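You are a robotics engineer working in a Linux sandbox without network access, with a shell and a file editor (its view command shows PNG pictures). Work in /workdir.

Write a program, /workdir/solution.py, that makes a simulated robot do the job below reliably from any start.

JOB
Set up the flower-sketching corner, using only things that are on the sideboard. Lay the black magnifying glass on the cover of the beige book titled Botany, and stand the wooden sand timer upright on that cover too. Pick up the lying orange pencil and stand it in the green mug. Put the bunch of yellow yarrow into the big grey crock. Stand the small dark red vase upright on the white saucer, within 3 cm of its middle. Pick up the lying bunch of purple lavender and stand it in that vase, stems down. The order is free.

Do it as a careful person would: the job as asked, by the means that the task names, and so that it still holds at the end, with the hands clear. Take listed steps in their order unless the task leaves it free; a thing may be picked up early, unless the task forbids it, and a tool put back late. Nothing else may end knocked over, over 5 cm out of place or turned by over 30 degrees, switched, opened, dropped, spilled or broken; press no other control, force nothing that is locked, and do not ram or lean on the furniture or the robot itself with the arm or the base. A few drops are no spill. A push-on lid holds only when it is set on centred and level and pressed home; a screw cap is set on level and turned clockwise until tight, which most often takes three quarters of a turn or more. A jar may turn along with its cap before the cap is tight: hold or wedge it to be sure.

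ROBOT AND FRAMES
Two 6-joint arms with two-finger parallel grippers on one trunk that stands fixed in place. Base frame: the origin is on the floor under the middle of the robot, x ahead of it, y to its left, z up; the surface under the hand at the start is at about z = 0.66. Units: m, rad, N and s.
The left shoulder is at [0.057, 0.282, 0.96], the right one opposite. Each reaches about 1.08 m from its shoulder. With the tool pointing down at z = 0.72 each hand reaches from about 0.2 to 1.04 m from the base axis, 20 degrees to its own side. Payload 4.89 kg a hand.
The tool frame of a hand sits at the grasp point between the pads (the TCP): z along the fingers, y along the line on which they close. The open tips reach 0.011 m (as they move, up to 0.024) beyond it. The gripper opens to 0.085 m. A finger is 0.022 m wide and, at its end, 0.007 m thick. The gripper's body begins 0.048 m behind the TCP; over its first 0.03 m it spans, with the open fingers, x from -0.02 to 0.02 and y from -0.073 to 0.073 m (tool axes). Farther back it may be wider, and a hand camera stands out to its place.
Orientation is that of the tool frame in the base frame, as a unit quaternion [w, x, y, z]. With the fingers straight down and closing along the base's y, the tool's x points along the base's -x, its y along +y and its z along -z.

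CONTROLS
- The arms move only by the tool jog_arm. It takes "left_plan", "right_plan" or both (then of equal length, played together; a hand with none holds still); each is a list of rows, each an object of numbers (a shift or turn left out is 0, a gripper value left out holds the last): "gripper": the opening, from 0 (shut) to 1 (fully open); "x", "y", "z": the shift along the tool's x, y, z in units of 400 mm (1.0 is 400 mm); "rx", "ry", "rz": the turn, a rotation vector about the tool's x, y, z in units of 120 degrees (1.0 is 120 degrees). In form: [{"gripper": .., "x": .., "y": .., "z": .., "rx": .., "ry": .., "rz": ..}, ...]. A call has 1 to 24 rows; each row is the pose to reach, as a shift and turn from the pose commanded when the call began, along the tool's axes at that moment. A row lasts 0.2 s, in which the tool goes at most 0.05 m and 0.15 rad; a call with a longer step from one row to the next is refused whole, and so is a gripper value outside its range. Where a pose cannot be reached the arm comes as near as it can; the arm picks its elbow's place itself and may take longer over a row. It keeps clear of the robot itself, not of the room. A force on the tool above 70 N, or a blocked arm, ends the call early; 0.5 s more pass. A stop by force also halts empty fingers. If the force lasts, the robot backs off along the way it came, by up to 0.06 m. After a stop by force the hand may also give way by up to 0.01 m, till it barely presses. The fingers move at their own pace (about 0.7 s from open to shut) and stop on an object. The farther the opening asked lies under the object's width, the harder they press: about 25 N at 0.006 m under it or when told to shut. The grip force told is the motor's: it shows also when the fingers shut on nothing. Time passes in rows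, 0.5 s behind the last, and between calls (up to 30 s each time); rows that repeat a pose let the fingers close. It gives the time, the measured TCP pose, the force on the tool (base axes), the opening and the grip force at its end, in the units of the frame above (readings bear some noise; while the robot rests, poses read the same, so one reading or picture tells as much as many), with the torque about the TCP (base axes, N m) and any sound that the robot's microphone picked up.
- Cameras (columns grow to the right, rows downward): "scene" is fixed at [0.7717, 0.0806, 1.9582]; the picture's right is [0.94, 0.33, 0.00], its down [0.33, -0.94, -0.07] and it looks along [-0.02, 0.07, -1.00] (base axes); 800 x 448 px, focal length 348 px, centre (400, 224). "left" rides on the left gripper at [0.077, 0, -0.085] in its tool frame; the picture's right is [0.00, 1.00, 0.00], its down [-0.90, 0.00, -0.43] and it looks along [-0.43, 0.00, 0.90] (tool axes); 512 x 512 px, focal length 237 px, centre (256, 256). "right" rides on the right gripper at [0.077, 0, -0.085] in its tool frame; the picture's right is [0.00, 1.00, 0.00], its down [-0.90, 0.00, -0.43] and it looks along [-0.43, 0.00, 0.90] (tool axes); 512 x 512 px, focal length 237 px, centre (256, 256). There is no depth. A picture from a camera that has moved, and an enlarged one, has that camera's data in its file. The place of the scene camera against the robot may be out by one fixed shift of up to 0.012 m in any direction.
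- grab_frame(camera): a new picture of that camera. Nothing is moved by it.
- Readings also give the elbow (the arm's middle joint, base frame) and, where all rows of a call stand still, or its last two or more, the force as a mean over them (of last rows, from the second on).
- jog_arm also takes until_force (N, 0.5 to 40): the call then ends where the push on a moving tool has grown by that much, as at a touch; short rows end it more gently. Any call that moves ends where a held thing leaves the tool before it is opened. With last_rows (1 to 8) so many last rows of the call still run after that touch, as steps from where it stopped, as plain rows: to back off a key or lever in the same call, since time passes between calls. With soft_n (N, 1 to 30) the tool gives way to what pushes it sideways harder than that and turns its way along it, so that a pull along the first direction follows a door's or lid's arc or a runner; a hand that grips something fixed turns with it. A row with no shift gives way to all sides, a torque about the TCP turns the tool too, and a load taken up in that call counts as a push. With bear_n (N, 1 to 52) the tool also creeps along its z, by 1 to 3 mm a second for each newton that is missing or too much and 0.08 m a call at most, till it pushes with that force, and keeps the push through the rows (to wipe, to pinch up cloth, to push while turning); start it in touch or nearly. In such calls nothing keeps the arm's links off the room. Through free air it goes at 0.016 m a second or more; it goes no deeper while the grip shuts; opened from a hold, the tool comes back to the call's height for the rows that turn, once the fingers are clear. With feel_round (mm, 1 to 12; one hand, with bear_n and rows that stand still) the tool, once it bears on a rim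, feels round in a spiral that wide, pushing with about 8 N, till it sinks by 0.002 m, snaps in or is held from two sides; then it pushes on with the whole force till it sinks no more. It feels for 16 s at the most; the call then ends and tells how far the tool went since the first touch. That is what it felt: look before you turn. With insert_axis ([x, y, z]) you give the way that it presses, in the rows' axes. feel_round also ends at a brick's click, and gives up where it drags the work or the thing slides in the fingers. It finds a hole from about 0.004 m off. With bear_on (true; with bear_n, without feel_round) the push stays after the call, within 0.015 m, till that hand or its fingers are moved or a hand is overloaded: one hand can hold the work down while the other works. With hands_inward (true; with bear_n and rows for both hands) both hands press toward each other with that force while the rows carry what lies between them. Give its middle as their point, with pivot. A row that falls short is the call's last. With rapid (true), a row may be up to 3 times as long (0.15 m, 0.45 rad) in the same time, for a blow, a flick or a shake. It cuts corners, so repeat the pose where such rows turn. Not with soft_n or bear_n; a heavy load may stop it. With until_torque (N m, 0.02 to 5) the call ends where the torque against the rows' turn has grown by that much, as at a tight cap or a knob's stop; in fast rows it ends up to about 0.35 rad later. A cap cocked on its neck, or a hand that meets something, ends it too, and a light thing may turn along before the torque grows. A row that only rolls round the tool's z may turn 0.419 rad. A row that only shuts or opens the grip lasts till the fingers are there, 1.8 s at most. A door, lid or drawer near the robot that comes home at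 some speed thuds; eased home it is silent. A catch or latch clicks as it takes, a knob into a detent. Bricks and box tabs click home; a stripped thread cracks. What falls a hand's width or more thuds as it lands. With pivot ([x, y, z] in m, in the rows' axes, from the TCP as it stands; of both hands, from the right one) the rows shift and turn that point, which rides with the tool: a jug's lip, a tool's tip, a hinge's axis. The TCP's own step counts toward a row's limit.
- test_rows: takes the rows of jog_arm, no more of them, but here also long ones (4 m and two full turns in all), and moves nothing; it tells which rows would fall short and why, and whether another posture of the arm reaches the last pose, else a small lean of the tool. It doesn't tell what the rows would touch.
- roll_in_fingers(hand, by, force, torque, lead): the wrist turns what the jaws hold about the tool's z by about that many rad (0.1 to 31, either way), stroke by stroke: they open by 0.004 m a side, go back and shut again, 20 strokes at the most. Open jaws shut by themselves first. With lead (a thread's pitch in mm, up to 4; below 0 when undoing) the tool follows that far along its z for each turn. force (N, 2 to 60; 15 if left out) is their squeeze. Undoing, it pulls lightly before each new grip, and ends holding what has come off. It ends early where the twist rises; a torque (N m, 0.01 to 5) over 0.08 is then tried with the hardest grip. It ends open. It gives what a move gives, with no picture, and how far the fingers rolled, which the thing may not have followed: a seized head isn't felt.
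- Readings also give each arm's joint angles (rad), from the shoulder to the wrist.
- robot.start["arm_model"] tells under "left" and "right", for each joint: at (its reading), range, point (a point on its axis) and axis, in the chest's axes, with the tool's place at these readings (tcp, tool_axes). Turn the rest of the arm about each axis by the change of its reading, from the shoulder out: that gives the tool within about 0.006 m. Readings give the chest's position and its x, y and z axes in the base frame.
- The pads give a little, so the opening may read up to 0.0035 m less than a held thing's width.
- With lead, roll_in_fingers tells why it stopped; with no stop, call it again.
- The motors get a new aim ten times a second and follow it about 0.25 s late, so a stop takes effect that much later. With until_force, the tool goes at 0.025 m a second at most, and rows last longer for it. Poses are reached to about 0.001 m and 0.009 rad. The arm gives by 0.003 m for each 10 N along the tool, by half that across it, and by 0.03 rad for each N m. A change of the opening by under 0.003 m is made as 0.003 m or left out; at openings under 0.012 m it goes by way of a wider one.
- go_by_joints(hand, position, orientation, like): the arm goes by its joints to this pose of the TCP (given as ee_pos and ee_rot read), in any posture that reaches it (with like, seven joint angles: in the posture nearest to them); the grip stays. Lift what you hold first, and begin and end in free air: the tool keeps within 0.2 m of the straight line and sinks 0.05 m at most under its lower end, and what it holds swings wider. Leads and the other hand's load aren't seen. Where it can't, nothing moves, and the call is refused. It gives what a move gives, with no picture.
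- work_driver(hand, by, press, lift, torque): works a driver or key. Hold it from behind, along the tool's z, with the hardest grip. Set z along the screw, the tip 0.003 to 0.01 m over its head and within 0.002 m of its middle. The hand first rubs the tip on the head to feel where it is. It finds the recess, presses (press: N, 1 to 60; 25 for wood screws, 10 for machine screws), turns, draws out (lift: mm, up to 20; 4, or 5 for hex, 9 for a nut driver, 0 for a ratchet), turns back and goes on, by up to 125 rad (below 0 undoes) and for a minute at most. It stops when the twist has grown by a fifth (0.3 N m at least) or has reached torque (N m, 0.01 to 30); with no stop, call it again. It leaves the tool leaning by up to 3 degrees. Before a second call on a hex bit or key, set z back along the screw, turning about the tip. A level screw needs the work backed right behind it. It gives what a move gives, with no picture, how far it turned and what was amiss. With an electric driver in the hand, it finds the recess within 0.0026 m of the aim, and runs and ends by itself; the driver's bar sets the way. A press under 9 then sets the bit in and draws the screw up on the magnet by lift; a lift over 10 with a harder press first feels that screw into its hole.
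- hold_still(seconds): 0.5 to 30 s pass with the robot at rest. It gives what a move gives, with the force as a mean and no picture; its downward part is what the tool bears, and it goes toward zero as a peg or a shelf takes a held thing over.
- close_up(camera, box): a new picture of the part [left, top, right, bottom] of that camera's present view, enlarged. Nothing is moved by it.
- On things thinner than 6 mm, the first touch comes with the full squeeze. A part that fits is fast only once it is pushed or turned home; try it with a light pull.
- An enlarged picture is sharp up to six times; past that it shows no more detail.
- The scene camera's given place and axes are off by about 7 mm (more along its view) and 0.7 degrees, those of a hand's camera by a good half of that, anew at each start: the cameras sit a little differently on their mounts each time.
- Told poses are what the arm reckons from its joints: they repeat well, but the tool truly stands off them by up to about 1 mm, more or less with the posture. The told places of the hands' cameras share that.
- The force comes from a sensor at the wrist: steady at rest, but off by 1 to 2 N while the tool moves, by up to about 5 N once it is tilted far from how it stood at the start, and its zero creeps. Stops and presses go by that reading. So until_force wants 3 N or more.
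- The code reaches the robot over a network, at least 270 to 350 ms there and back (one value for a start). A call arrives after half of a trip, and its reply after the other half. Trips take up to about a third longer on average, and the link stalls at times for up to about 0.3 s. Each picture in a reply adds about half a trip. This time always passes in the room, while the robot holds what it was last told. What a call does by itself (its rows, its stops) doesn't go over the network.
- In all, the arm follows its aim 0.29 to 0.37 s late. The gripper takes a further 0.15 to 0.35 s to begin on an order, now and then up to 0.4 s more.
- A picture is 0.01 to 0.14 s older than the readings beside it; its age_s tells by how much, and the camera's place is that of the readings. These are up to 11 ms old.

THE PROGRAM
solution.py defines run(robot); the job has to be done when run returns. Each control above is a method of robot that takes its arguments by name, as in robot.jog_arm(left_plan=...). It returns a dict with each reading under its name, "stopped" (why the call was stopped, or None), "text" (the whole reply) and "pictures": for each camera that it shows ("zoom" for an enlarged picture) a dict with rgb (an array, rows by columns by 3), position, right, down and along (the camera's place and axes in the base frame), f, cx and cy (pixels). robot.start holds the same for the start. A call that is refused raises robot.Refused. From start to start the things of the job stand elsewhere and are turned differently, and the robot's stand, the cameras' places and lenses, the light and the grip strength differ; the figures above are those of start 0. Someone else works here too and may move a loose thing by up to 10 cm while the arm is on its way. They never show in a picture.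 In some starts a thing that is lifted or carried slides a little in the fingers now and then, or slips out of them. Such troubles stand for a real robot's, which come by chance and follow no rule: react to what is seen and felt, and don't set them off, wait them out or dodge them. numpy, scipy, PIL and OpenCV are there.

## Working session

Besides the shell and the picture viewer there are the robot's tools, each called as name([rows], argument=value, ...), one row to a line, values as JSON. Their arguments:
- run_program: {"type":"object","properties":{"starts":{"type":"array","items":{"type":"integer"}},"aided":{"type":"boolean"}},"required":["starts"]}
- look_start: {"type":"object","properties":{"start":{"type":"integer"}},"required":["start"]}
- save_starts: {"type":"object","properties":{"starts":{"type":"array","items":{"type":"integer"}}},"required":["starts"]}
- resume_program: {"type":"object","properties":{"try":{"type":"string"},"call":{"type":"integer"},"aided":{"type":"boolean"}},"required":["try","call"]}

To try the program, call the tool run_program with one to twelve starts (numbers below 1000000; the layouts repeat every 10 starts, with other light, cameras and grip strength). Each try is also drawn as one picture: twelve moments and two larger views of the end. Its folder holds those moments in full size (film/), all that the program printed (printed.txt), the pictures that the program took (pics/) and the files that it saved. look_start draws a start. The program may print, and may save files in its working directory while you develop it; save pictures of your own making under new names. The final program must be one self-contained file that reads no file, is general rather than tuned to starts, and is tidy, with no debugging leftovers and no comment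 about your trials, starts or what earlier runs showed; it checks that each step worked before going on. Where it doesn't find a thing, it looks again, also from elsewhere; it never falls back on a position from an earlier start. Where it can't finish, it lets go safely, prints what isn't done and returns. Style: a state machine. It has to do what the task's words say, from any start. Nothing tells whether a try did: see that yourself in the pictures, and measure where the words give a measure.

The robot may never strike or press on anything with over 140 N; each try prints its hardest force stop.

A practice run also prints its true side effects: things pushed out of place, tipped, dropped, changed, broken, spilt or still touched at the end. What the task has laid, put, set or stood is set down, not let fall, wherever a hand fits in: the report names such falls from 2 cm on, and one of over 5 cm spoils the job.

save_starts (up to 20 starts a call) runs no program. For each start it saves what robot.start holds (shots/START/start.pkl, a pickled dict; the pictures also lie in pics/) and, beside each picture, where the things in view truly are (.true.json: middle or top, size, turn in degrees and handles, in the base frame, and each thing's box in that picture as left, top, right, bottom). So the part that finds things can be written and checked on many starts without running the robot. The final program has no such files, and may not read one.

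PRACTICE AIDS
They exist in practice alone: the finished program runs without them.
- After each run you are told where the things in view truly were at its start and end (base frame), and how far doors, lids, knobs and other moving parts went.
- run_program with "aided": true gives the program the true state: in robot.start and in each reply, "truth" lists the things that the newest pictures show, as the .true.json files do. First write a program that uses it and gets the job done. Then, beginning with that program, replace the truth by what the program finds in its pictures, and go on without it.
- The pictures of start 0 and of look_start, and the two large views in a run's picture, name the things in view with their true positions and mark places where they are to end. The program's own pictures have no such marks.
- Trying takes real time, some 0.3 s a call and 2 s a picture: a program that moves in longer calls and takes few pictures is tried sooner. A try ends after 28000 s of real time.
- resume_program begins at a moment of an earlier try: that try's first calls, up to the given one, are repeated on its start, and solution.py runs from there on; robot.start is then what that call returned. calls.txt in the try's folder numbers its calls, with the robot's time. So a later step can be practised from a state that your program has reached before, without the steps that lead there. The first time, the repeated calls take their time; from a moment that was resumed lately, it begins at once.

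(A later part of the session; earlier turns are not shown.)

```bash
cd /workdir; cat src/30_view.py src/35_things.py
```

```text
# ---------------------------------------------------------------- pictures

CAMERA_MOUNT = Pose(np.array([0.077, 0.0, -0.085]), axes([-0.4305, 0.0, 0.9026], np.array([0.0, 1.0, 0.0])))


@dataclass
class View:
    """A picture, the pose of its camera (x right, y down, z ahead) and how far each pixel's view is free."""
    camera: str
    rgb: np.ndarray
    pose: Pose
    f: float
    centre: np.ndarray
    free: np.ndarray = None

    @classmethod
    def of(cls, camera, picture):
        R = axes(picture["along"], np.asarray(picture["right"], float))
        return cls(camera, np.asarray(picture["rgb"], np.uint8), Pose(np.asarray(picture["position"], float), R),
                   float(picture["f"]), np.array([picture["cx"], picture["cy"]]) - 0.5)

    @property
    def size(self):
        return np.array(self.rgb.shape[1::-1])

    def pixels(self, points):
        local = (np.asarray(points) - self.pose.p) @ self.pose.R
        return self.centre + self.f * local[..., :2] / np.maximum(local[..., 2:], 1e-4)

    def rays(self, pixels):
        flat = (np.asarray(pixels, float) - self.centre) / self.f
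        return np.concatenate([flat, np.ones_like(flat[..., :1])], axis=-1) @ self.pose.R.T

    def on_plane(self, pixels, z):
        rays = self.rays(pixels)
        return self.pose.p + rays * (z - self.pose.p[2]) / np.minimum(rays[..., 2:], -1e-6)

    def grain(self, point):
        """The size of a pixel at that point."""
        return float((point - self.pose.p) @ self.pose.R[:, 2]) / self.f

    def corrected(self, error):
        return replace(self, pose=self.pose @ Pose(error[:3], turn(error[3:])))

    def hide(self, centres, radii):
        """Notes that these balls block the view."""
        rays = unit(self.rays(np.dstack(np.meshgrid(*(np.arange(1.5, n, 4) for n in self.size))))).astype(np.float32)
        offset = (centres - self.pose.p).astype(np.float32)
        limit = np.sum(offset ** 2, axis=1) - radii.astype(np.float32) ** 2
        along = rays @ offset[limit > 0].T
        free = np.where(along > np.sqrt(limit[limit > 0]), along, 100).min(axis=2, initial=100)
        free = cv2.resize(free, tuple(map(int, self.size)), interpolation=cv2.INTER_NEAREST)
        self.free = free if self.free is None else np.minimum(self.free, free)

    def flat(self, grid, z):
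        """The picture as seen from straight above, true to scale at height z, and the size of its pixels there.

        The size is infinite where the view is blocked.
        """
        corner = grid.place(0, 0, z)
        local = self.pose.R.T @ np.column_stack([grid.place(1, 0, z) - corner, grid.place(0, 1, z) - corner, corner - self.pose.p])
        warp = np.vstack([self.f * local[:2] + np.outer(self.centre, local[2]), local[2]])
        image, coarser = self.rgb, grid.step / max(self.grain(at_height(grid.middle, z)), 3e-4)
        if coarser > 1.4:
            image = cv2.GaussianBlur(image, (0, 0), 0.4 * min(coarser, 6))
        size, flags = grid.shape[::-1], cv2.WARP_INVERSE_MAP
        rgb = cv2.warpPerspective(image, warp, size, flags=flags | cv2.INTER_LINEAR, borderMode=cv2.BORDER_REPLICATE)
        free = cv2.warpPerspective(self.free, warp, size, flags=flags | cv2.INTER_NEAREST)
        columns, rows = np.arange(size[0], dtype=np.float32), np.arange(size[1], dtype=np.float32)[:, None]
        x, y, depth = (a * columns + (b * rows + c) for a, b, c in local.astype(np.float32))
        seen = (depth > 0) & (free ** 2 > x ** 2 + y ** 2 + depth ** 2)
        return rgb.astype(np.float32), np.where(seen, depth / np.float32(self.f), np.float32(np.inf))


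@dataclass
class Grid:
    """A level raster; its columns run along the direction `across`."""
    middle: np.ndarray
    half: tuple
    step: float
    across: np.ndarray = field(default_factory=lambda: heading(0.0))

    @property
    def shape(self):
        return tuple(2 * int(h / self.step) + 1 for h in self.half[::-1])

    def place(self, column, row, z):
        column, row = (np.asarray(k, float)[..., None] - n // 2 for k, n in zip((column, row), self.shape[::-1]))
        return at_height(self.middle, z) + self.step * (column * self.across + row * np.cross(UP, self.across))

    def points(self, z):
        return self.place(*np.meshgrid(np.arange(self.shape[1]), np.arange(self.shape[0])), z)


def blur(image, sigma):
    return cv2.GaussianBlur(image.astype(np.float32), (0, 0), sigma)


def channels(rgb):
    return rgb[..., 0], rgb[..., 1], rgb[..., 2]


def ramp(values, low, high):
    """Rises from 0 at low to 1 at high."""
    return np.clip((values - low) / (high - low), 0, 1).astype(np.float32)


def saturation(rgb):
    r, g, b = channels(rgb)
    most = np.maximum(np.maximum(r, g), b)
    return (most - np.minimum(np.minimum(r, g), b)) / (most + 4)


def yellowness(rgb):
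    """0 for red, 1 for yellow, more for green; shade and white glare leave it unchanged."""
    r, g, b = channels(rgb)
    return np.clip((g - b) / np.maximum(r - b, 12), -1, 2)


def is_wood(rgb):
    r, g, _ = channels(rgb)
    return (saturation(rgb) > 0.52) & (r > 1.3 * g) & (r > 45) & (yellowness(rgb) > 0.1)


# ---------------------------------------------------------------- the sideboard and the cameras' mounts

SURFACE_HEIGHT = 0.66


def find_board(views, z):
    """Fits a rectangle to the wooden top; its far long side is the one at the wall."""
    grid = Grid(np.array([0.45, 0.1, z]), (0.9, 1.3), 0.004)
    flats = [(is_wood(rgb), np.isfinite(grain)) for rgb, grain in (view.flat(grid, z) for view in views)]
    wood = np.sum([wooden & seen for wooden, seen in flats], axis=0)
    rest = np.sum([~wooden & seen for wooden, seen in flats], axis=0)
    labels, count = ndimage.label(ndimage.binary_opening((wood > 0) & (wood >= 0.5 * rest), iterations=3))
    if count == 0:
        raise Setback("the sideboard is not in view")
    top = labels == 1 + np.argmax(np.bincount(labels.ravel())[1:])
    points = grid.points(z)
    bare = ndimage.binary_dilation((wood == 0) & (rest > 0), iterations=3)
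    edge = points[top & ~ndimage.binary_erosion(top) & bare]
    angles = np.radians(np.arange(-89, 90, 0.25))
    counts = [np.bincount(np.maximum((edge @ heading(a) - 0.35) / 0.008, 0).astype(int), minlength=2)[1:] for a in angles]
    best = int(np.argmax([np.convolve(c, [1, 2, 1]).max() for c in counts]))
    inward = heading(angles[best])
    far = np.percentile(points[top] @ inward, 99) + 0.005
    for width in (0.025, 0.012, 0.007):
        line = edge[np.abs(edge @ inward - far) < width]
        if len(line) < 40:
            raise Setback("the sideboard's back edge is not in view")
        normal = np.linalg.svd(line - line.mean(axis=0), full_matrices=False)[2][1]
        inward = unit(at_height(normal * np.sign(normal @ inward), 0))
        far = float(np.median(line @ inward))
    u, v = points[top] @ np.cross(UP, inward), points[top] @ inward - far
    rows = np.bincount((np.maximum(-v, 0) / 0.008).astype(int))
    depth = 0.008 * (1 + np.flatnonzero(rows > 0.45 * np.median(rows[:40]))[-1])
    ends = np.percentile(u, [0.1, 99.9]) + [-0.005, 0.005]
    return Board(at_height(inward * (far + 0.002), z), inward, depth, tuple(ends), z)


def board_grid(board, step, border=0.0):
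    half = ((board.ends[1] - board.ends[0]) / 2 + border, board.depth / 2 + border)
    return Grid(board.point(np.mean(board.ends), -board.depth / 2), half, step, -board.along)


def wood_grain(view, grid, z):
    """The fine pattern of the top; zero where the view shows anything else or is too coarse."""
    rgb, grain = view.flat(grid, z)
    tone = np.log(rgb[..., 1] + 20)
    plain = is_wood(blur(rgb, 1)) & (np.abs(blur(tone, 1) - blur(tone, 8)) < 0.25)
    return (blur(tone, 1) - blur(tone, 5)) * ndimage.binary_erosion(plain & (grain < 0.0032), iterations=4)


def grain_matches(a, b, grid, z, reach):
    """Points at which two views show the same patch of grain, each pair with two directions weighted by how sure it is."""
    (high, wide), found = (16, 36), []
    shared = cv2.blur(((a != 0) & (b != 0)).astype(np.float32), (2 * wide + 1, 2 * high + 1))
    b = np.pad(b, reach)
    for row in range(high, a.shape[0] - high, 20):
        for column in range(wide, a.shape[1] - wide, 36):
            if shared[row, column] < 0.8:
                continue
            patch = a[row - high:row + high + 1, column - wide:column + wide + 1]
            area = b[row - high:row + high + 2 * reach + 1, column - wide:column + wide + 2 * reach + 1]
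            score = cv2.matchTemplate(area, patch, cv2.TM_CCOEFF_NORMED)
            j, i = np.unravel_index(np.argmax(score[1:-1, 1:-1]), (2 * reach - 1,) * 2)
            peak = score[j:j + 3, i:i + 3]
            slope = np.array([peak[1, 2] - peak[1, 0], peak[2, 1] - peak[0, 1]]) / 2
            twist = (peak[0, 0] + peak[2, 2] - peak[0, 2] - peak[2, 0]) / 4
            bend = -np.array([[peak[1] @ [1, -2, 1], twist], [twist, peak[:, 1] @ [1, -2, 1]]])
            strengths, directions = np.linalg.eigh(bend)
            if peak[1, 1] < 0.7 or strengths[0] < 1e-4:
                continue
            to = np.array([column + i + 1 - reach, row + j + 1 - reach]) + np.clip(np.linalg.solve(bend, slope), -1, 1)
            ways = unit(grid.place(*directions, 0) - grid.place(0, 0, 0)) * np.sqrt(strengths / strengths[1])[:, None]
            found.append((grid.place(column, row, z), grid.place(*to, z), *ways))
    return np.reshape(found, (-1, 4, 3))


def calibrate(views, board):
    """Finds how each camera truly sits, such that the wood's grain agrees in all views."""
    cameras = sorted({view.camera for view in views})
    spread = np.concatenate([[0.012] * 3 + [0.012] * 3 if c == "scene" else [0.004] * 3 + [0.007] * 3 for c in cameras])
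    state, grid, z = np.zeros(len(spread)), board_grid(board, 0.0015), board.z

    def placed(x):
        return [view.corrected(x[6 * cameras.index(view.camera):][:6]) for view in views]

    def misfit(x):
        now = placed(x)
        apart = np.concatenate([np.einsum("nk,nwk->nw", now[i].on_plane(a, z) - now[j].on_plane(b, z), ways)
                                for i, j, a, b, ways in pairs]).ravel() / (0.00025 * reach)
        return np.concatenate([apart / (1 + apart ** 2) ** 0.375, x / spread])

    for reach in (26, 10, 4, 3):
        now, pairs = placed(state), []
        grains = [wood_grain(view, grid, z) for view in now]
        for i, j in combinations(range(len(views)), 2):
            found = [] if views[i].camera == views[j].camera == "scene" else grain_matches(grains[i], grains[j], grid, z, reach)
            if len(found):
                pairs.append((i, j, now[i].pixels(found[:, 0]), now[j].pixels(found[:, 1]), found[:, 2:]))
        if not pairs:
            raise Setback("the cameras' views do not overlap")
        state = least_squares(misfit, state, x_scale=spread, max_nfev=20).x
    return dict(zip(cameras, state.reshape(-1, 6)))
# ---------------------------------------------------------------- the things
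# A standing thing's frame lies under its middle. A lying thing's frame lies on the top under its lower end (the
# magnifier's under its lens), with x along it. The book's frame lies in the middle of its cover, with y along it.

X_AXIS, Y_AXIS = heading(0.0), heading(np.pi / 2)
BOOK_SIZE, BOOK_TOP = np.array([0.171, 0.22]), 0.04
CROCK_HEIGHT, CROCK_RIM, CROCK_MOUTH, CROCK_FLOOR = 0.238, 0.091, 0.074, 0.013
MUG_HEIGHT, MUG_RIM, MUG_FLOOR = 0.095, 0.039, 0.007
VASE_HEIGHT, VASE_LIP, VASE_BELLY, VASE_FLOOR = 0.111, 0.0178, 0.034, 0.005
TIMER_HEIGHT, TIMER_RADIUS = 0.081, 0.017
SAUCER_HEIGHT, SAUCER_RADIUS, SAUCER_FLOOR = 0.018, 0.06, 0.007
LENS_RADIUS, LENS_TO_END = 0.023, 0.081
LENGTH = {"pencil": 0.178, "lavender": 0.207, "yarrow": 0.21}
LEANING_RADIUS = {"pencil": 0.075, "lavender": 0.055, "yarrow": 0.07}
AXIS_HEIGHT = {"pencil": 0.0035, "lavender": 0.008, "yarrow": 0.012}
HEADS = np.array([0.2, 0.0, 0.018])         # the middle of the yarrow's flower heads

BODY = {name: np.array(balls, float) for name, balls in {
    "magnifier": [(*(0.018 * heading(a)[:2]), 0.004, 0.007) for a in np.arange(0, 6.2, 0.7)]
                 + [(x, 0, 0.004, 0.005) for x in np.arange(0.03, 0.08, 0.012)],
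    "timer": [(0, 0, z, 0.02) for z in (0.018, 0.04, 0.063)],
    "vase": [(0, 0, 0.035, 0.035), (0, 0, 0.06, 0.026), (0, 0, 0.094, 0.02)],
    "pencil": [(x, 0, 0.0035, 0.0045) for x in np.linspace(0.004, 0.174, 12)],
    "lavender": [(x, 0, 0.008, 0.007) for x in (0.006, 0.02, 0.034, 0.048)]
                + [(x, 0, 0.012, 0.013) for x in (0.07, 0.09, 0.11, 0.13)]
                + [(x, y, 0.013, 0.014) for x in (0.155, 0.175, 0.195) for y in (-0.012, 0.012)],
    "yarrow": [(x, 0, 0.01, 0.008) for x in (0.007, 0.022, 0.037, 0.052)]
              + [(x, y * x, 0.016, 0.012) for x in (0.08, 0.11, 0.14, 0.165) for y in (-0.14, 0.14)]
              + [(0.193, y, 0.019, 0.018) for y in np.linspace(-0.041, 0.041, 5)],
}.items()}

HOLDER = {"magnifier": "book", "timer": "book", "yarrow": "crock", "vase": "saucer", "lavender": "vase", "pencil": "mug"}
WORDS = {"magnifier": "the magnifying glass lies on the book", "timer": "the sand timer stands on the book",
         "yarrow": "the yarrow is in the crock", "vase": "the vase stands on the saucer",
         "lavender": "the lavender stands in the vase", "pencil": "the pencil stands in the mug"}


def tubes_of(name, pose):
    """Upright tubes (x, y, inner radius, outer radius, top) that cover a thing."""
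    x, y, z = pose.p
    if name in BODY:
        return [(*c[:2], -1, r, c[2] + r) for c, r in zip(pose.apply(BODY[name][:, :3]), BODY[name][:, 3])]
    if name == "book":
        spots = pose.apply([(a, b, 0) for a in (-0.05, 0.05) for b in (-0.075, 0, 0.075)])
        return [(*spot[:2], -1, 0.06, z) for spot in spots]
    return {"crock": [(x, y, CROCK_MOUTH, 0.098, z + CROCK_HEIGHT)],
            "saucer": [(x, y, -1, SAUCER_RADIUS, z + SAUCER_HEIGHT)],
            "mug": [(x, y, MUG_RIM - 0.006, MUG_RIM + 0.002, z + MUG_HEIGHT)]
                   + [(*pose.apply([out, 0, 0])[:2], -1, 0.016, z + 0.085) for out in (0.052, 0.064)]}[name]


@dataclass
class Scene:
    """What is known of the sideboard: where the things are, and tubes that cover whatever else lies on it."""
    board: Board
    things: dict = field(default_factory=dict)
    clutter: list = field(default_factory=list)
    placed: set = field(default_factory=set)

    def tubes(self, without=()):
        tubes = list(self.clutter)
        for name, pose in self.things.items():
            if name in without:
                continue
            if name in self.placed and name in LENGTH:
                x, y, z = self.things[HOLDER[name]].p
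                tubes.append((x, y, -1, LEANING_RADIUS[name], z + LENGTH[name] + 0.005))
            else:
                tubes += tubes_of(name, pose)
        return tubes

    def on_cover(self, points, border=0.0):
        return bool((np.abs(self.things["book"].inverse().apply(points)[..., :2]) < BOOK_SIZE / 2 - border).all())

    def support(self, name, pose):
        """The height of what a thing at that place rests on."""
        middle = pose.apply(BODY[name][:, :3].mean(axis=0))
        if "book" in self.things and self.on_cover(middle):
            return self.things["book"].p[2]
        on_saucer = name not in LENGTH and "saucer" in self.things and gap(middle, self.things["saucer"].p) < 0.035
        return self.board.z + SAUCER_FLOOR * on_saucer

    def rests_in_place(self, name):
        """Whether the magnifier, the timer or the vase is where the job wants it."""
        if name == "vase":
            return gap(self.things[name].p, self.things["saucer"].p) < 0.02
        return self.on_cover(self.things[name].apply(BODY[name][:, :3]), BODY[name][:, 3].max())
```

```bash
cd /workdir; cat src/40_find.py
```

```text
# ---------------------------------------------------------------- finding things
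# A feature turns a picture from above, with the size of its pixels, into values from 0 to 1.

def green(rgb, _):
    r, g, b = channels(rgb)
    return ramp(g / (r + 2), 0.74, 0.95) * ramp((g - b) / (g + 10), 0.08, 0.2)


def stem_green(rgb, _):
    r, g, b = channels(rgb)
    return ramp(g / (r + 2), 0.88, 1.0) * ramp((g - b) / (g + 10), 0.12, 0.25) * ramp(g, 190, 140)


def deep_green(rgb, _):
    r, g, b = channels(rgb)
    return ramp((g - np.maximum(r, b)) / (g + 10), 0.05, 0.2)


def purple(rgb, _):
    r, g, b = channels(rgb)
    return ramp((b - g) / (b + 10), 0.06, 0.25) * ramp((r - g) / (b + 10), 0.0, 0.08)


def yellow(rgb, _):
    r, g, _ = channels(rgb)
    return ramp(yellowness(rgb), 0.52, 0.66) * ramp(saturation(rgb), 0.55, 0.72) * ramp(g / (r + 2), 1.0, 0.92)


def beige(rgb, _):
    r, g, b = channels(rgb)
    return ramp(yellowness(rgb), 0.5, 0.62) * ramp(saturation(rgb), 0.62, 0.5) * ramp(r - b, 18, 40) * ramp(g / (r + 2), 1.08, 1.02)


def light_wood(rgb, _):
    tone = yellowness(rgb)
    return ramp(tone, 0.4, 0.5) * ramp(tone, 0.78, 0.66) * ramp(saturation(rgb), 0.36, 0.48)


def orange(rgb, _):
    return ramp(yellowness(rgb), 0.37, 0.47) * ramp(yellowness(rgb), 0.85, 0.75) * ramp(saturation(rgb), 0.5, 0.65)


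def twine(rgb, _):
    tone = yellowness(rgb)
    return ramp(tone, 0.5, 0.62) * ramp(tone, 1.0, 0.88) * ramp(saturation(rgb), 0.25, 0.36)


def colourless(rgb, _):
    return ramp(saturation(rgb), 0.34, 0.2) * ramp(rgb[..., 1], 20, 45)


def white(rgb, step):
    return colourless(rgb, step) * ramp(rgb[..., 1], 90, 150)


def dark_red(rgb, _):
    r, g, _ = channels(rgb)
    return ramp(yellowness(rgb), 0.24, 0.14) * ramp(r / (g + 3), 1.3, 1.8)


def narrow(image, size, step, operation):
    """What is left of the image when light (opening) or dark (closing) parts narrower than size are taken out."""
    return cv2.morphologyEx(image, operation, np.ones((2 * int(size / step / 2) + 1,) * 2, np.uint8))


def dark_line(rgb, step):
    return ramp(rgb[..., 0] / (narrow(rgb[..., 0], 0.014, step, cv2.MORPH_CLOSE) + 4), 0.85, 0.45)


def dark_spot(rgb, step):
    return ramp(rgb[..., 0] / (narrow(rgb[..., 0], 0.045, step, cv2.MORPH_CLOSE) + 4), 0.8, 0.3)


def light_line(rgb, step):
    lighter = rgb[..., 1] / (narrow(rgb[..., 1], 0.014, step, cv2.MORPH_OPEN) + 4)
    return ramp(lighter, 1.08, 1.35) * ramp(rgb[..., 0] / (rgb[..., 1] + 2), 1.0, 1.12)


def grey_line(rgb, step):
    return ramp(rgb[..., 1] / (narrow(rgb[..., 1], 0.035, step, cv2.MORPH_OPEN) + 4), 1.05, 1.5) * colourless(rgb, step)


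def redder(rgb, step):
    """Light wood on a paler ground."""
    r, g, b = channels(blur(rgb, 1))
    tone = (g + b) / (2 * r + 2)
    return ramp(narrow(tone, 0.05, step, cv2.MORPH_CLOSE) - tone, 0.03, 0.1) * ramp(yellowness(rgb), 0.34, 0.42) * ramp(r, 60, 100)


def orientation(image):
    """The gradient with its angle doubled, as a complex number; summed over the channels."""
    x, y = (cv2.Sobel(image, cv2.CV_32F, *order, scale=1 / 8) for order in ((1, 0), (0, 1)))
    return np.atleast_3d((x * x - y * y) + 2j * x * y).sum(axis=2).astype(np.complex64)


def outline(rgb, _):
    edges = orientation(np.log(blur(rgb, 0.8) + 12))
    return edges / (np.abs(edges) + 0.004)


# A shape gives the signed distance of points (x, y) from its border.

def disc(radius):
    return lambda x, y: np.hypot(x, y) - radius


def ring(radius, half):
    return lambda x, y: np.abs(np.hypot(x, y) - radius) - half


def bar(start, end, half, end_half=None):
    """Runs along x; it may widen toward its end."""
    def distance(x, y):
        width = np.interp(x, [start, end], [half, end_half or half])
        return np.maximum(np.abs(x - (start + end) / 2) - (end - start) / 2, np.abs(y) - width)
    return distance


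def joined(*shapes):
    return lambda x, y: np.min([shape(x, y) for shape in shapes], axis=0)


@dataclass(frozen=True)
class Cue:
    """A feature that fills a shape at some height over the thing's frame, and is absent in a margin around it."""
    feature: callable
    height: float
    shape: callable
    margin: float = 0.0
    weight: float = 1.0

    def kernel(self, x, y, step):
        distance = self.shape(x, y).astype(np.float32)
        if self.feature is outline:
            band = np.exp(-(distance / (1.2 * step)) ** 2)
            return np.conj(orientation(distance / step)) * band / band.sum()
        inside = ramp(distance, step / 2, -step / 2)
        around = ramp(distance, self.margin + step / 2, self.margin - step / 2) - inside
        return inside / inside.sum() - around / max(around.sum(), 1)


@dataclass(frozen=True)
class Looks:
    """How a thing looks: cues within `reach` of the point `middle` on its x axis, repeating after `period` degrees.

    A fit of `least` is enough to tell it from anything else.
    """
    cues: list
    least: float
    reach: float
    middle: float = 0.0
    period: float = 0.0
    step: float = 0.002


COVER = bar(-BOOK_SIZE[0] / 2, BOOK_SIZE[0] / 2, BOOK_SIZE[1] / 2)
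TIE = bar(0.012, 0.024, 0.0055)
LOOKS = {
    "crock": Looks([Cue(outline, 0.236, disc(CROCK_MOUTH)), Cue(outline, 0.226, disc(0.092)),
                    Cue(grey_line, 0.236, ring(0.082, 0.007), 0.006), Cue(colourless, 0.03, disc(0.08), weight=0.5)],
                   0.36, 0.1, step=0.003),
    "book": Looks([Cue(beige, 0.0, COVER, 0.02), Cue(outline, 0.0, COVER)], 0.45, 0.165, period=180, step=0.003),
    "saucer": Looks([Cue(white, SAUCER_HEIGHT, disc(SAUCER_RADIUS), 0.01), Cue(outline, SAUCER_HEIGHT, disc(SAUCER_RADIUS))],
                    0.42, 0.075, step=0.003),
    "mug": Looks([Cue(outline, MUG_HEIGHT, disc(MUG_RIM - 0.001)), Cue(colourless, MUG_HEIGHT, disc(0.035), 0.008),
                  Cue(deep_green, 0.02, disc(0.036), weight=0.7), Cue(deep_green, 0.065, bar(0.043, 0.072, 0.007), 0.01, 0.7)],
                 0.39, 0.09, period=360, step=0.003),
    "vase": Looks([Cue(dark_red, 0.035, disc(0.032), 0.008), Cue(dark_spot, VASE_HEIGHT, disc(0.016), 0.004),
                   Cue(outline, VASE_HEIGHT, disc(VASE_LIP - 0.001))], 0.38, 0.045),
    "timer": Looks([Cue(light_wood, TIMER_HEIGHT, disc(TIMER_RADIUS), 0.005), Cue(outline, TIMER_HEIGHT, disc(TIMER_RADIUS)),
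                    Cue(light_wood, 0.005, disc(TIMER_RADIUS), 0.005, 0.4)], 0.42, 0.027),
    "magnifier": Looks([Cue(dark_line, 0.005, ring(LENS_RADIUS - 0.0015, 0.002), 0.005),
                        Cue(dark_line, 0.005, bar(LENS_RADIUS, LENS_TO_END, 0.004), 0.005)], 0.42, 0.062, 0.029, 360),
    "pencil": Looks([Cue(light_line, 0.005, bar(0.003, 0.175, 0.0038), 0.005)], 0.5, 0.098, 0.089, 180),
    "lavender": Looks([Cue(purple, 0.016, bar(0.156, 0.202, 0.022), 0.008), Cue(light_line, 0.012, TIE, 0.006, 0.4),
                       Cue(green, 0.008, joined(bar(0.002, 0.07, 0.004), bar(0.07, 0.1, 0.006, 0.012),
                                                bar(0.1, 0.152, 0.006, 0.015)), 0.007)], 0.45, 0.115, 0.103, 360, 0.003),
    "yarrow": Looks([Cue(yellow, 0.02, bar(0.178, 0.208, 0.05), 0.01, 0.7), Cue(light_line, 0.012, TIE, 0.006, 0.4),
                     Cue(green, 0.01, bar(0.0, 0.06, 0.005), 0.007, 0.7),
                     Cue(green, 0.014, bar(0.06, 0.172, 0.008, 0.038), 0.012, 0.7)], 0.35, 0.135, 0.105, 360, 0.003),
}
TIMER_ON_COVER = Looks([Cue(redder, TIMER_HEIGHT - 0.003, disc(0.018), 0.008), Cue(outline, TIMER_HEIGHT, disc(TIMER_RADIUS)),
                        Cue(redder, 0.005, disc(TIMER_RADIUS), 0.008, 0.8), Cue(outline, 0.006, disc(TIMER_RADIUS), weight=0.6)],
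                       0.39, 0.03)
LOWER_END = {
    "lavender": Looks([Cue(stem_green, 0.0, bar(0.002, 0.07, 0.004), 0.005), Cue(twine, 0.0, TIE, 0.004, 0.6),
                       Cue(outline, 0.0, bar(0.002, 0.07, 0.0042), weight=0.6)], 0.27, 0.045, 0.036, 360, 0.0015),
    "pencil": Looks([Cue(orange, 0.0, bar(0.015, 0.09, 0.0038), 0.004), Cue(outline, 0.0, bar(0.015, 0.09, 0.0038))],
                    0.3, 0.045, 0.052, 360, 0.0015),
}
LOWER_END["yarrow"] = LOWER_END["lavender"]
LOWER_POINTS = np.array([(0.0, 0.0, 0.0), (0.07, 0.0, 0.0)])
HEADS_FROM_ABOVE = Looks([Cue(yellow, 0.0, bar(-0.017, 0.017, 0.053), 0.015)], 0.3, 0.072, period=180, step=0.003)


def looks_of(name, z):
    return TIMER_ON_COVER if name == "timer" and z > SURFACE_HEIGHT + BOOK_TOP / 2 else LOOKS[name]


@dataclass
class Sighting:
    """Where a thing was seen, how well its visible part fits, and how much of it was visible."""
    pose: Pose
    fit: float
    visible: float


def evidence(feature, views, grid, z):
    """The feature as a mean over the views, the sharper ones counting more, and where any view gives it."""
    total, weights = np.zeros(grid.shape, np.float32), np.zeros(grid.shape, np.float32)
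    for view in views:
        rgb, grain = view.flat(grid, z)
        weight = 1 / np.maximum(grain, 0.0015) ** 2
        if weight.any():
            total, weights = total + feature(rgb, grid.step) * weight, weights + weight
    return total / np.maximum(weights, 1), weights > 0


def correlate(values, kernel):
    if np.iscomplexobj(kernel):
        return correlate(values.real, kernel.real) - correlate(values.imag, kernel.imag)
    return cv2.filter2D(np.ascontiguousarray(values), -1, kernel.astype(np.float32), borderType=cv2.BORDER_CONSTANT)


def best_match(looks, views, grid, z, yaws, prior):
    """The best sighting on the grid at one of the yaws; prior(points, yaw) adds to the score of its middle's place."""
    maps = [evidence(cue.feature, views, grid, z + cue.height) for cue in looks.cues]
    shares = np.array([cue.weight for cue in looks.cues]) / sum(cue.weight for cue in looks.cues)
    offsets = Grid(np.zeros(3), (looks.reach,) * 2, grid.step, grid.across).points(0.0)
    points, best = grid.points(z), None
    for yaw in yaws:
        x, y = offsets @ heading(yaw) + looks.middle, offsets @ heading(yaw + np.pi / 2)
        kernels = [share * cue.kernel(x, y, grid.step) for share, cue in zip(shares, looks.cues)]
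        score = sum(correlate(values, kernel) for (values, _), kernel in zip(maps, kernels)) + prior(points, yaw)
        spot = np.unravel_index(np.argmax(score), score.shape)
        if best is None or score[spot] > best[0]:
            best = score[spot], spot, yaw, kernels
    score, spot, yaw, kernels = best
    visible = sum(share * correlate(seen.astype(np.float32), np.abs(kernel) / np.abs(kernel).sum())[spot]
                  for share, (_, seen), kernel in zip(shares, maps, kernels))
    return Sighting(Pose(points[spot] - looks.middle * heading(yaw), turn(yaw * UP)), score / max(visible, 0.3), visible)


def only(allowed):
    return np.where(allowed, 0.0, -9.0)


def distances(points, middle):
    return np.hypot(points[..., 0] - middle[0], points[..., 1] - middle[1])


def within(middle, radius, favoured=0.0):
    """A prior that allows a disc, and prefers a smaller one."""
    return lambda points, _: only(distances(points, middle) < radius) + 0.06 * (distances(points, middle) < favoured)


def search(looks, views, area, z, prior, yaw=0.0, swing=np.pi):
    """Finds the best match in an area (a grid of any step), within swing of that yaw: first roughly, then finely."""
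    spacing, swing = 2.2 * looks.step / looks.reach, min(swing, np.radians(looks.period) / 2)
    grid = replace(area, half=np.add(area.half, looks.reach), step=looks.step)
    found = best_match(looks, views, grid, z, yaw + np.arange(-swing, swing + 1e-6, spacing), prior)
    middle, yaw = found.pose.apply(looks.middle * X_AXIS), azimuth(found.pose.R[:, 0])
    grid = Grid(middle, (looks.reach + 3 * looks.step,) * 2, looks.step / 3)
    yaws = yaw + spacing * np.linspace(-1, 1, 11) if swing else [yaw]
    return best_match(looks, views, grid, z, yaws, within(middle, 3 * looks.step))


def displacement(name, a, b):
    """How far apart two poses put a thing, at the place where they differ most."""
    if name in BODY:
        return float(np.linalg.norm(a.apply(BODY[name][:, :3]) - b.apply(BODY[name][:, :3]), axis=1).max())
    return gap(a.p, b.p)


def find_anywhere(name, views, board, z):
    """Searches the whole top for a thing whose frame lies at height z. Returns its pose, or None."""
    longer = replace(board, ends=(board.ends[0] - 0.1, board.ends[1] + 0.1))
    found = search(looks_of(name, z), views, board_grid(longer, 1), z, lambda points, _: only(longer.inset(points) > -0.01))
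    return found.pose if found.fit > looks_of(name, z).least and found.visible > 0.75 else None


def find_near(name, views, expected, radius=0.13):
    """Searches round an expected pose; less proof is needed that the thing is still right there."""
    looks = looks_of(name, expected.p[2])
    middle = expected.apply(looks.middle * X_AXIS)
    found = search(looks, views, Grid(middle, (radius,) * 2, 1), expected.p[2], within(middle, radius, 0.012),
                   azimuth(expected.R[:, 0]))
    if displacement(name, found.pose, expected) < 0.012:
        return found.pose if found.fit > 0.7 * looks.least and found.visible > 0.4 else None
    return found.pose if found.fit > looks.least and found.visible > 0.75 else None


def match_in_place(name, view, expected, swing):
    looks = looks_of(name, expected.p[2])
    middle = expected.apply(looks.middle * X_AXIS)
    return search(looks, [view], Grid(middle, (0.012, 0.012), 1), expected.p[2], within(middle, 0.012), azimuth(expected.R[:, 0]), swing)


def find_gripped(name, view, before):
    """A bunch's pose after the fingers have closed on it, which may turn it and shift it sideways."""
    found = match_in_place(name, view, before, 0.4)
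    if found.fit < 0.7 * LOOKS[name].least or found.visible < 0.3:
        return before
    middle = LOOKS[name].middle * X_AXIS
    return found.pose.shifted(found.pose.R[:, 0] * ((before.apply(middle) - found.pose.apply(middle)) @ found.pose.R[:, 0]))


def hanging_from_origin(distance):
    """A prior for a place on a thing that may have turned about the origin, and slid a little from that distance."""
    def prior(points, yaw):
        slid = np.abs(points @ heading(yaw) + distance)
        return only((np.abs(points @ heading(yaw + np.pi / 2)) < 0.015) & (slid < 0.035)) - 4 * slid
    return prior


def sight_lower_end(name, view, expected, tool):
    """The lines of sight (eye, rays) to the two LOWER_POINTS of a held thing, or None if the view does not show them."""
    looks, axis = LOWER_END[name], expected.R[:, 0]
    end = expected.apply(AXIS_HEIGHT[name] * UP)
    held_at = end + axis * ((tool.p - end) @ axis)
    frame = Pose(held_at, axes(axis, view.pose.p - held_at) @ axes(X_AXIS, UP))
    middle = frame.inverse().apply(end + looks.middle * axis)
    found = search(looks, [replace(view, pose=frame.inverse() @ view.pose)], Grid(middle, (0.05, 0.09), 1), 0.0,
                   hanging_from_origin(-middle[0]), 0.0, 1.0)
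    if found.fit > looks.least and found.visible > 0.5:
        return view.pose.p, unit((frame @ found.pose).apply(LOWER_POINTS) - view.pose.p)
    return None


def hanging_pose(name, sights, expected, tool):
    """A held thing's pose that agrees best with the lines of sight and with how the pads let it move."""
    points = expected.apply(LOWER_POINTS + AXIS_HEIGHT[name] * UP)
    laws = [[(way / spread, point) for way, spread in zip(tool.R.T, (0.02, 0.005, 0.03))] for point in points]
    for eye, rays in sights:
        aside = unit(np.cross(*rays))
        for law, ray in zip(laws, rays):
            law += [(aside / 0.0006, eye), (np.cross(aside, ray) / (0.005 if name == "lavender" else 0.03), eye)]
    end, upper = (np.linalg.lstsq([way for way, _ in law], [way @ point for way, point in law], rcond=None)[0] for law in laws)
    R = turn_between(expected.R[:, 0], unit(upper - end)) @ expected.R
    return Pose(end - AXIS_HEIGHT[name] * R[:, 2], R)


def find_heads(view, expected):
    """Corrects the held yarrow's pose by a view of its heads from above. Returns it, or None."""
    heads = expected.apply(HEADS)
    found = search(HEADS_FROM_ABOVE, [view], Grid(heads, (0.07, 0.07), 1), heads[2], within(heads, 0.07),
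                   azimuth(expected.R[:, 2]), 0.0)
    return expected.shifted(found.pose.p - heads) if found.fit > HEADS_FROM_ABOVE.least and found.visible > 0.5 else None


def colour_area(feature, view, middle, radius, facing=UP):
    """The area that shows the feature on a disc, in square centimetres."""
    frame = Pose(middle, axes(facing, unit([0.3, 0.8, 0.5])))
    grid = Grid(np.zeros(3), (radius,) * 2, 0.001)
    values, _ = evidence(feature, [replace(view, pose=frame.inverse() @ view.pose)], grid, 0.0)
    return float(values[distances(grid.points(0.0), grid.middle) < radius].sum()) / 100


def shows_in_holder(name, view, holder):
    """Whether the view shows the yarrow, the lavender or the pencil in its holder."""
    if name == "lavender":
        heads = holder.p + 0.185 * UP
        return colour_area(purple, view, heads, 0.055, view.pose.p - heads) > 2.0
    feature, height, radius = {"yarrow": (yellow, CROCK_HEIGHT, CROCK_MOUTH), "pencil": (orange, MUG_HEIGHT, MUG_RIM - 0.008)}[name]
    mouth = holder.p + height * UP
    return unit(view.pose.p - mouth)[2] > 0.5 and colour_area(feature, view, mouth, radius) > 0.8


def find_clutter(views, scene):
    """Tubes that cover what else lies on the top: places that no view shows as wood."""
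    def wooden(rgb, _):
        r, g, _ = channels(rgb)
        return ramp(yellowness(rgb), 0.1, 0.16) * ramp(yellowness(rgb), 0.56, 0.48) * ramp(r / (g + 2), 1.06, 1.15)

    board = scene.board
    grid = board_grid(board, 0.003)
    wood, seen = evidence(wooden, views, grid, board.z + 0.012)
    share = cv2.blur(((wood < 0.25) & seen).astype(np.float32), (9, 9))[4::9, 4::9]
    spots = grid.points(board.z)[4::9, 4::9][share > 0.2]
    known = np.array([tube for name, pose in scene.things.items() for tube in tubes_of(name, pose)]).reshape(-1, 5)
    return [(x, y, -1, 0.022, board.z + 0.04) for x, y, _ in spots[board.inset(spots) > 0.025]
            if (np.hypot(known[:, 0] - x, known[:, 1] - y) - known[:, 3] > 0.03).all()]
```

```bash
cd /workdir; cat dev/log.py dev/truth.py dev/mk.sh dev/sum.sh dev/ed.py dev/lg.sh dev/g.sh; cat /tmp/t9.py; ls runs | tail -20
```

```text
# ---- development hooks
import pickle, time, builtins, traceback
np.set_printoptions(precision=4,suppress=True,linewidth=170)
_LOG=open('log.txt','w'); _DUMP=open('views.pkl','wb'); TRUTH={}; JOB=[None]; STATE=['']; _N=[0]; _SAID=[]
def log(*a):
    t=JOB[0].rig.reading.get('time_s',0) if JOB[0] else 0
    _LOG.write(f'{t:6.1f} '+' '.join(map(str,a))+'\n'); _LOG.flush()
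def print(*a): log('SAY',*a); _SAID.append(' '.join(map(str,a))[:70])
def _truth(r):
    if 'truth' in r:
        t=r['truth']; t=t['things'] if isinstance(t,dict) else t
        for x in t: TRUTH[x['name']+('/top' if 'top' in x else '')]=x
class Spy:
    def __init__(s,r): s._r=r; s.start=r.start; s.Refused=r.Refused; _truth(r.start); s.n=0
    def __getattr__(s,n):
        f=getattr(s._r,n)
        def g(**k):
            s.n+=1; r=f(**k); _truth(r)
            odd=[x[:x.find(';')][:110] for x in r['text'].split('\n') if x and not x.startswith(('left','right','chest','time_s'))]
            if odd and n not in('grab_frame','close_up'): log('   ODD',s.n,n,odd)
            return r
        return g
_view_of=Rig.view_of
def view_of(s,camera,picture):
    v=_view_of(s,camera,picture); j=JOB[0]; t=j.transfer if j else None; v.index=_N[0]; _N[0]+=1
    pickle.dump(dict(camera=camera,picture={k:(cv2.imencode('.png',np.asarray(x,np.uint8))[1] if k=='rgb' else x) for k,x in picture.items()},reading={k:x for k,x in s.reading.items() if k not in('pictures','truth','arm_model')},truth=dict(TRUTH),state=STATE[0],name=t and t.name,arm=t and t.arm,holding=j and list(j.held),hold=t and t.hold,grasp=t and (t.grasp.p,t.grasp.R),error=dict(s.camera_error),things=j and j.scene and {k:(x.p,x.R) for k,x in j.scene.things.items()}),_DUMP); _DUMP.flush()
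    return v
Rig.view_of=view_of
_search=search
def search(looks,views,*a,**k):
    f=_search(looks,views,*a,**k); n=[k for d in(LOOKS,{"timer2":TIMER_ON_COVER,"end":LOWER_END['lavender'],'pend':LOWER_END['pencil'],'heads':HEADS_FROM_ABOVE}) for k,v in d.items() if v is looks]
    log('    see',n[0] if n else '?',f'#{_N[0]-1}x{len(views)} {f.fit:.2f}/{f.visible:.2f}',f.pose.p.round(3),round(np.degrees(azimuth(f.pose.R[:,0]))),inspect.stack()[1].function); return f
import inspect
_hang=hanging_pose
def hanging_pose(name,sights,expected,tool):
    P=_hang(name,sights,expected,tool); log('    hang',len(sights),'shift in tool',((P.p-expected.p)@tool.R*1000).round(1),'turn',round(np.degrees(np.arccos(min(1,P.R[:,0]@expected.R[:,0]))),1),'eyes',[(round(np.degrees(azimuth(e-P.p))),round(np.linalg.norm(e-P.p),2)) for e,_ in sights]); return P
_area=colour_area
def colour_area(f,v,*a):
    x=_area(f,v,*a); log('    area',f.__name__,v.camera,f'#{_N[0]-1}',round(x,1)); return x
_so=Rig.set_opening
def _set(s,arm,w):
    r=_so(s,arm,w)
    if STATE[0] not in('approach','survey'): log(f'    grip {arm[0]} {w*1000:.1f}: {s.opening(arm)*1000:.1f}/{s.squeeze(arm):.1f}')
    return r
Rig.set_opening=_set
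def _spy(c,n,show):
    f=getattr(c,n)
    def g(s,*a,**k): r=f(s,*a,**k); log('   ',n,show(s,r,*a)); return r
    setattr(c,n,g)
_spy(Skills,'lower',lambda s,r,arm,*a:(round(r,4),s.rig.force(arm),s.rig.opening(arm),s.rig.squeeze(arm)))
_spy(Skills,'holds',lambda s,r,arm:(r,s.rig.opening(arm),s.rig.squeeze(arm)))
_spy(Skills,'feel_for_top',lambda s,r,arm,p,g:round(r.p[2]-p.p[2],4))
_spy(Skills,'squeeze_gently',lambda s,r,arm,w:f'{s.rig.asked[arm]*1000:.1f}>{s.rig.opening(arm)*1000:.1f}/{s.rig.squeeze(arm):.1f}')
_fg=find_gripped
def find_gripped(n,v,b):
    P=_fg(n,v,b); d=b.inverse()@P; log('    gripped',(d.p*1000).round(1),round(np.degrees(azimuth(d.R[:,0])),1)); return P
_spy(Skills,'aim_camera',lambda s,r,*a:r)
def _wrap(n):
    f=getattr(Job,n)
    def g(s):
        STATE[0]=n; t=s.transfer; t0=time.process_time(); log(n.upper(),t and t.name,'call',s.rig.robot.n)
        try: return f(s)
        finally:
            t=s.transfer
            x=[k for k,v in NAMES.items() if t and v==t.name]; x=TRUTH.get(x[0]) if x else None
            if n in('choose','hand_over') and t: log('  plan',t.hold,t.arm,'flip',np.sign(t.q_hover[4]),'cost',round(t.cost,1),'lean',round(np.degrees(np.arccos(min(1,-t.grasp.R[2,2])))),'side',np.sign(t.grasp.R[0,0]),'down',t.set_down.pose.p,f'cpu {time.process_time()-t0:.1f}')
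            elif x or time.process_time()-t0>3: log('  end',n,x and (x['centre'],x['yaw'],x['tilt']),f'cpu {time.process_time()-t0:.1f}')
            if n=='survey' and s.scene: log('board',s.scene.board,'clutter',len(s.scene.clutter)); pickle.dump([dict(vars(s.scene.board)),s.scene.clutter],open('scene.pkl','wb'))
    setattr(Job,n,g)
for _s in State:
    if _s is not State.DONE: _wrap(_s.name.lower())
def run(robot):
    JOB[0]=Job(Spy(robot))
    try: JOB[0].run()
    except Exception: log(traceback.format_exc()); builtins.print('CRASH',traceback.format_exc()[-300:]); pass
    finally: builtins.print(' | '.join(_SAID)[:500])
NAMES={'magnifying glass':'magnifier','botany book':'book','sand timer':'timer','pencil':'pencil','mug':'mug','yarrow bunch':'yarrow','stoneware crock':'crock','glazed vase':'vase','saucer':'saucer','lavender bunch':'lavender'}
def truth_poses(things):
    out={}
    for t in things:
        n=NAMES.get(t['name'])
        if n is None: continue
        yaw=np.radians(t['yaw']); R=turn(yaw*UP)
        if n=='mug':
            if 'top' in t: out[n]=Pose(at_height(t['top'],.66),R)
            elif n not in out: out[n]=Pose(at_height(t['centre'],.66)-.018*R[:,0],R)
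            continue
        c=np.array(t['centre']); f=at_height(c,t['foot_top_z'][0])
        if n=='book': out[n]=Pose(at_height(c,.7),R)
        elif n=='pencil': R=turn((yaw+np.pi/2)*UP); out[n]=Pose(at_height(c,.66)-.089*R[:,0],R)
        elif n in LENGTH: out[n]=Pose(at_height(c,.66)-LENGTH[n]/2*R[:,0],R)
        elif n=='magnifier': R=turn((yaw+MAGFLIP)*UP); out[n]=Pose(f-.029*R[:,0],R)
        else: out[n]=Pose(f,np.eye(3))
    return out
MAGFLIP=0
#!/bin/bash
cd /workdir; cat src/*.py > dev/core.py; [ -n "$1" ] && cat dev/core.py "$@" > solution.py; true
#!/bin/bash
# one paragraph per start of a batch
for d in /workdir/runs/$1_*; do r=$(basename $d); echo -n "${r#*start}: "; W=400 /workdir/dev/lg.sh $r | grep -e SAY -e 'ODD' -e 'hang ' -e ' lower ' -e 'holds' -e Traceback | grep -v 'row 1 .*left the tool' | sed -E -e 's/^ ?[0-9.]+ (lower|hang)/\1/' -e 's/lower \(\(([-0-9.]+)\).*/L\1/' -e 's/hang ([0-9]) shift in tool \[ ?([^]]*)\] turn ([0-9.]+) eyes.*/H\1[\2]\3/' -e "s/jog_arm //" -e 's/stopped in row/row/' -e 's/; the commanded.*//' -e 's/the held thing left the tool/LEFT/' | cut -c1-90 | tr '\n' ' '; echo; done
def sub(path,a,b,n=1):
    path='/workdir/src/'+path if '/' not in path else path
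    s=open(path).read(); assert s.count(a)>=1,(path,a); open(path,'w').write(s.replace(a,b) if n==0 else s.replace(a,b,n))
def between(path,a,b,new):
    path='/workdir/src/'+path if '/' not in path else path
    s=open(path).read(); i=s.index(a); j=s.index(b,i); open(path,'w').write(s[:i]+new+s[j:])
#!/bin/bash
# compact log: lg.sh RUN [from] [to]
awk -v a=${2:-0} -v b=${3:-99999} '$1+0>=a && $1+0<=b' /workdir/runs/$1/log.txt | grep -v -e 'aim_camera True' -e 'holds (True' -e 'as much as was asked' -e ' board ' | sed -e 's/np.float64//g' -e 's/array//g' -e 's/  */ /g' | cut -c1-${W:-170}
#!/bin/bash
# g.sh RUN PATTERN SECONDS [nth]
t=$(grep "$2" /workdir/runs/$1/log.txt | sed -n "${4:-1}p" | awk '{print $1}')
awk -v a=$t -v d=$3 '$1+0>=a && $1+0<=a+d' /workdir/runs/$1/log.txt | grep -v -e aim_cam -e "${X:-zzz}" | sed -e 's/np.float64//g' -e 's/  */ /g' -e 's/cpu.*//' -e 's/array//g' -e 's/: the force on the tool changed by as much as was asked//' -e 's/; the commanded.*//' -e 's/the held thing left the tool/LEFT/' -e 's/jog_arm //' | cut -c1-${W:-120}; echo
exec(open('/tmp/t3.py').read().split("if __name__")[0])
R=records('052_start35'); i=[k for k,r in enumerate(R) if r['state']=='align' and r['name']=='yarrow'][1]
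sc,park,R=scene_at('052_start35',i); r=R[i]; sc.placed={'magnifier','timer'}
now={a:np.delete(r['reading'][a+'_joint angles'],2) for a in ARMS}; arm=r['arm']; grasp=Pose(*r['grasp'])
P0=Planner(sc,{**now,other(arm):park[other(arm)]}); d=P0.set_down('yarrow','heads',arm,grasp,now[arm]); print(d.cost,d.pose.p,d.above.p,d.q_above)
t=Transfer('yarrow','heads',arm,0,None,grasp,None,d)
for P in (P0,Planner(sc,now)):
  for s in ([0,0,0],[-.001,.002,0]):
    sp=P._spaces('yarrow','heads',arm,grasp,[]); pose,above=d.pose.shifted(np.array(s)),d.above.shifted(np.array(s))
    print(sp[0].track(pose.line_to(pose.backed(RETREAT),.02),np.sign(d.q_above[4]),True)[1],sp[1].track(pose.line_to(above,.02),np.sign(d.q_above[4]),True)[1])
043_start46
044_start40
045_start40
046_start46
047_start46
048_start46
049_start46
050_start40
051_start40
052_start23
052_start28
052_start31
052_start35
052_start40
052_start42
052_start44
052_start46
053_start46
054_start40
055_start40
```

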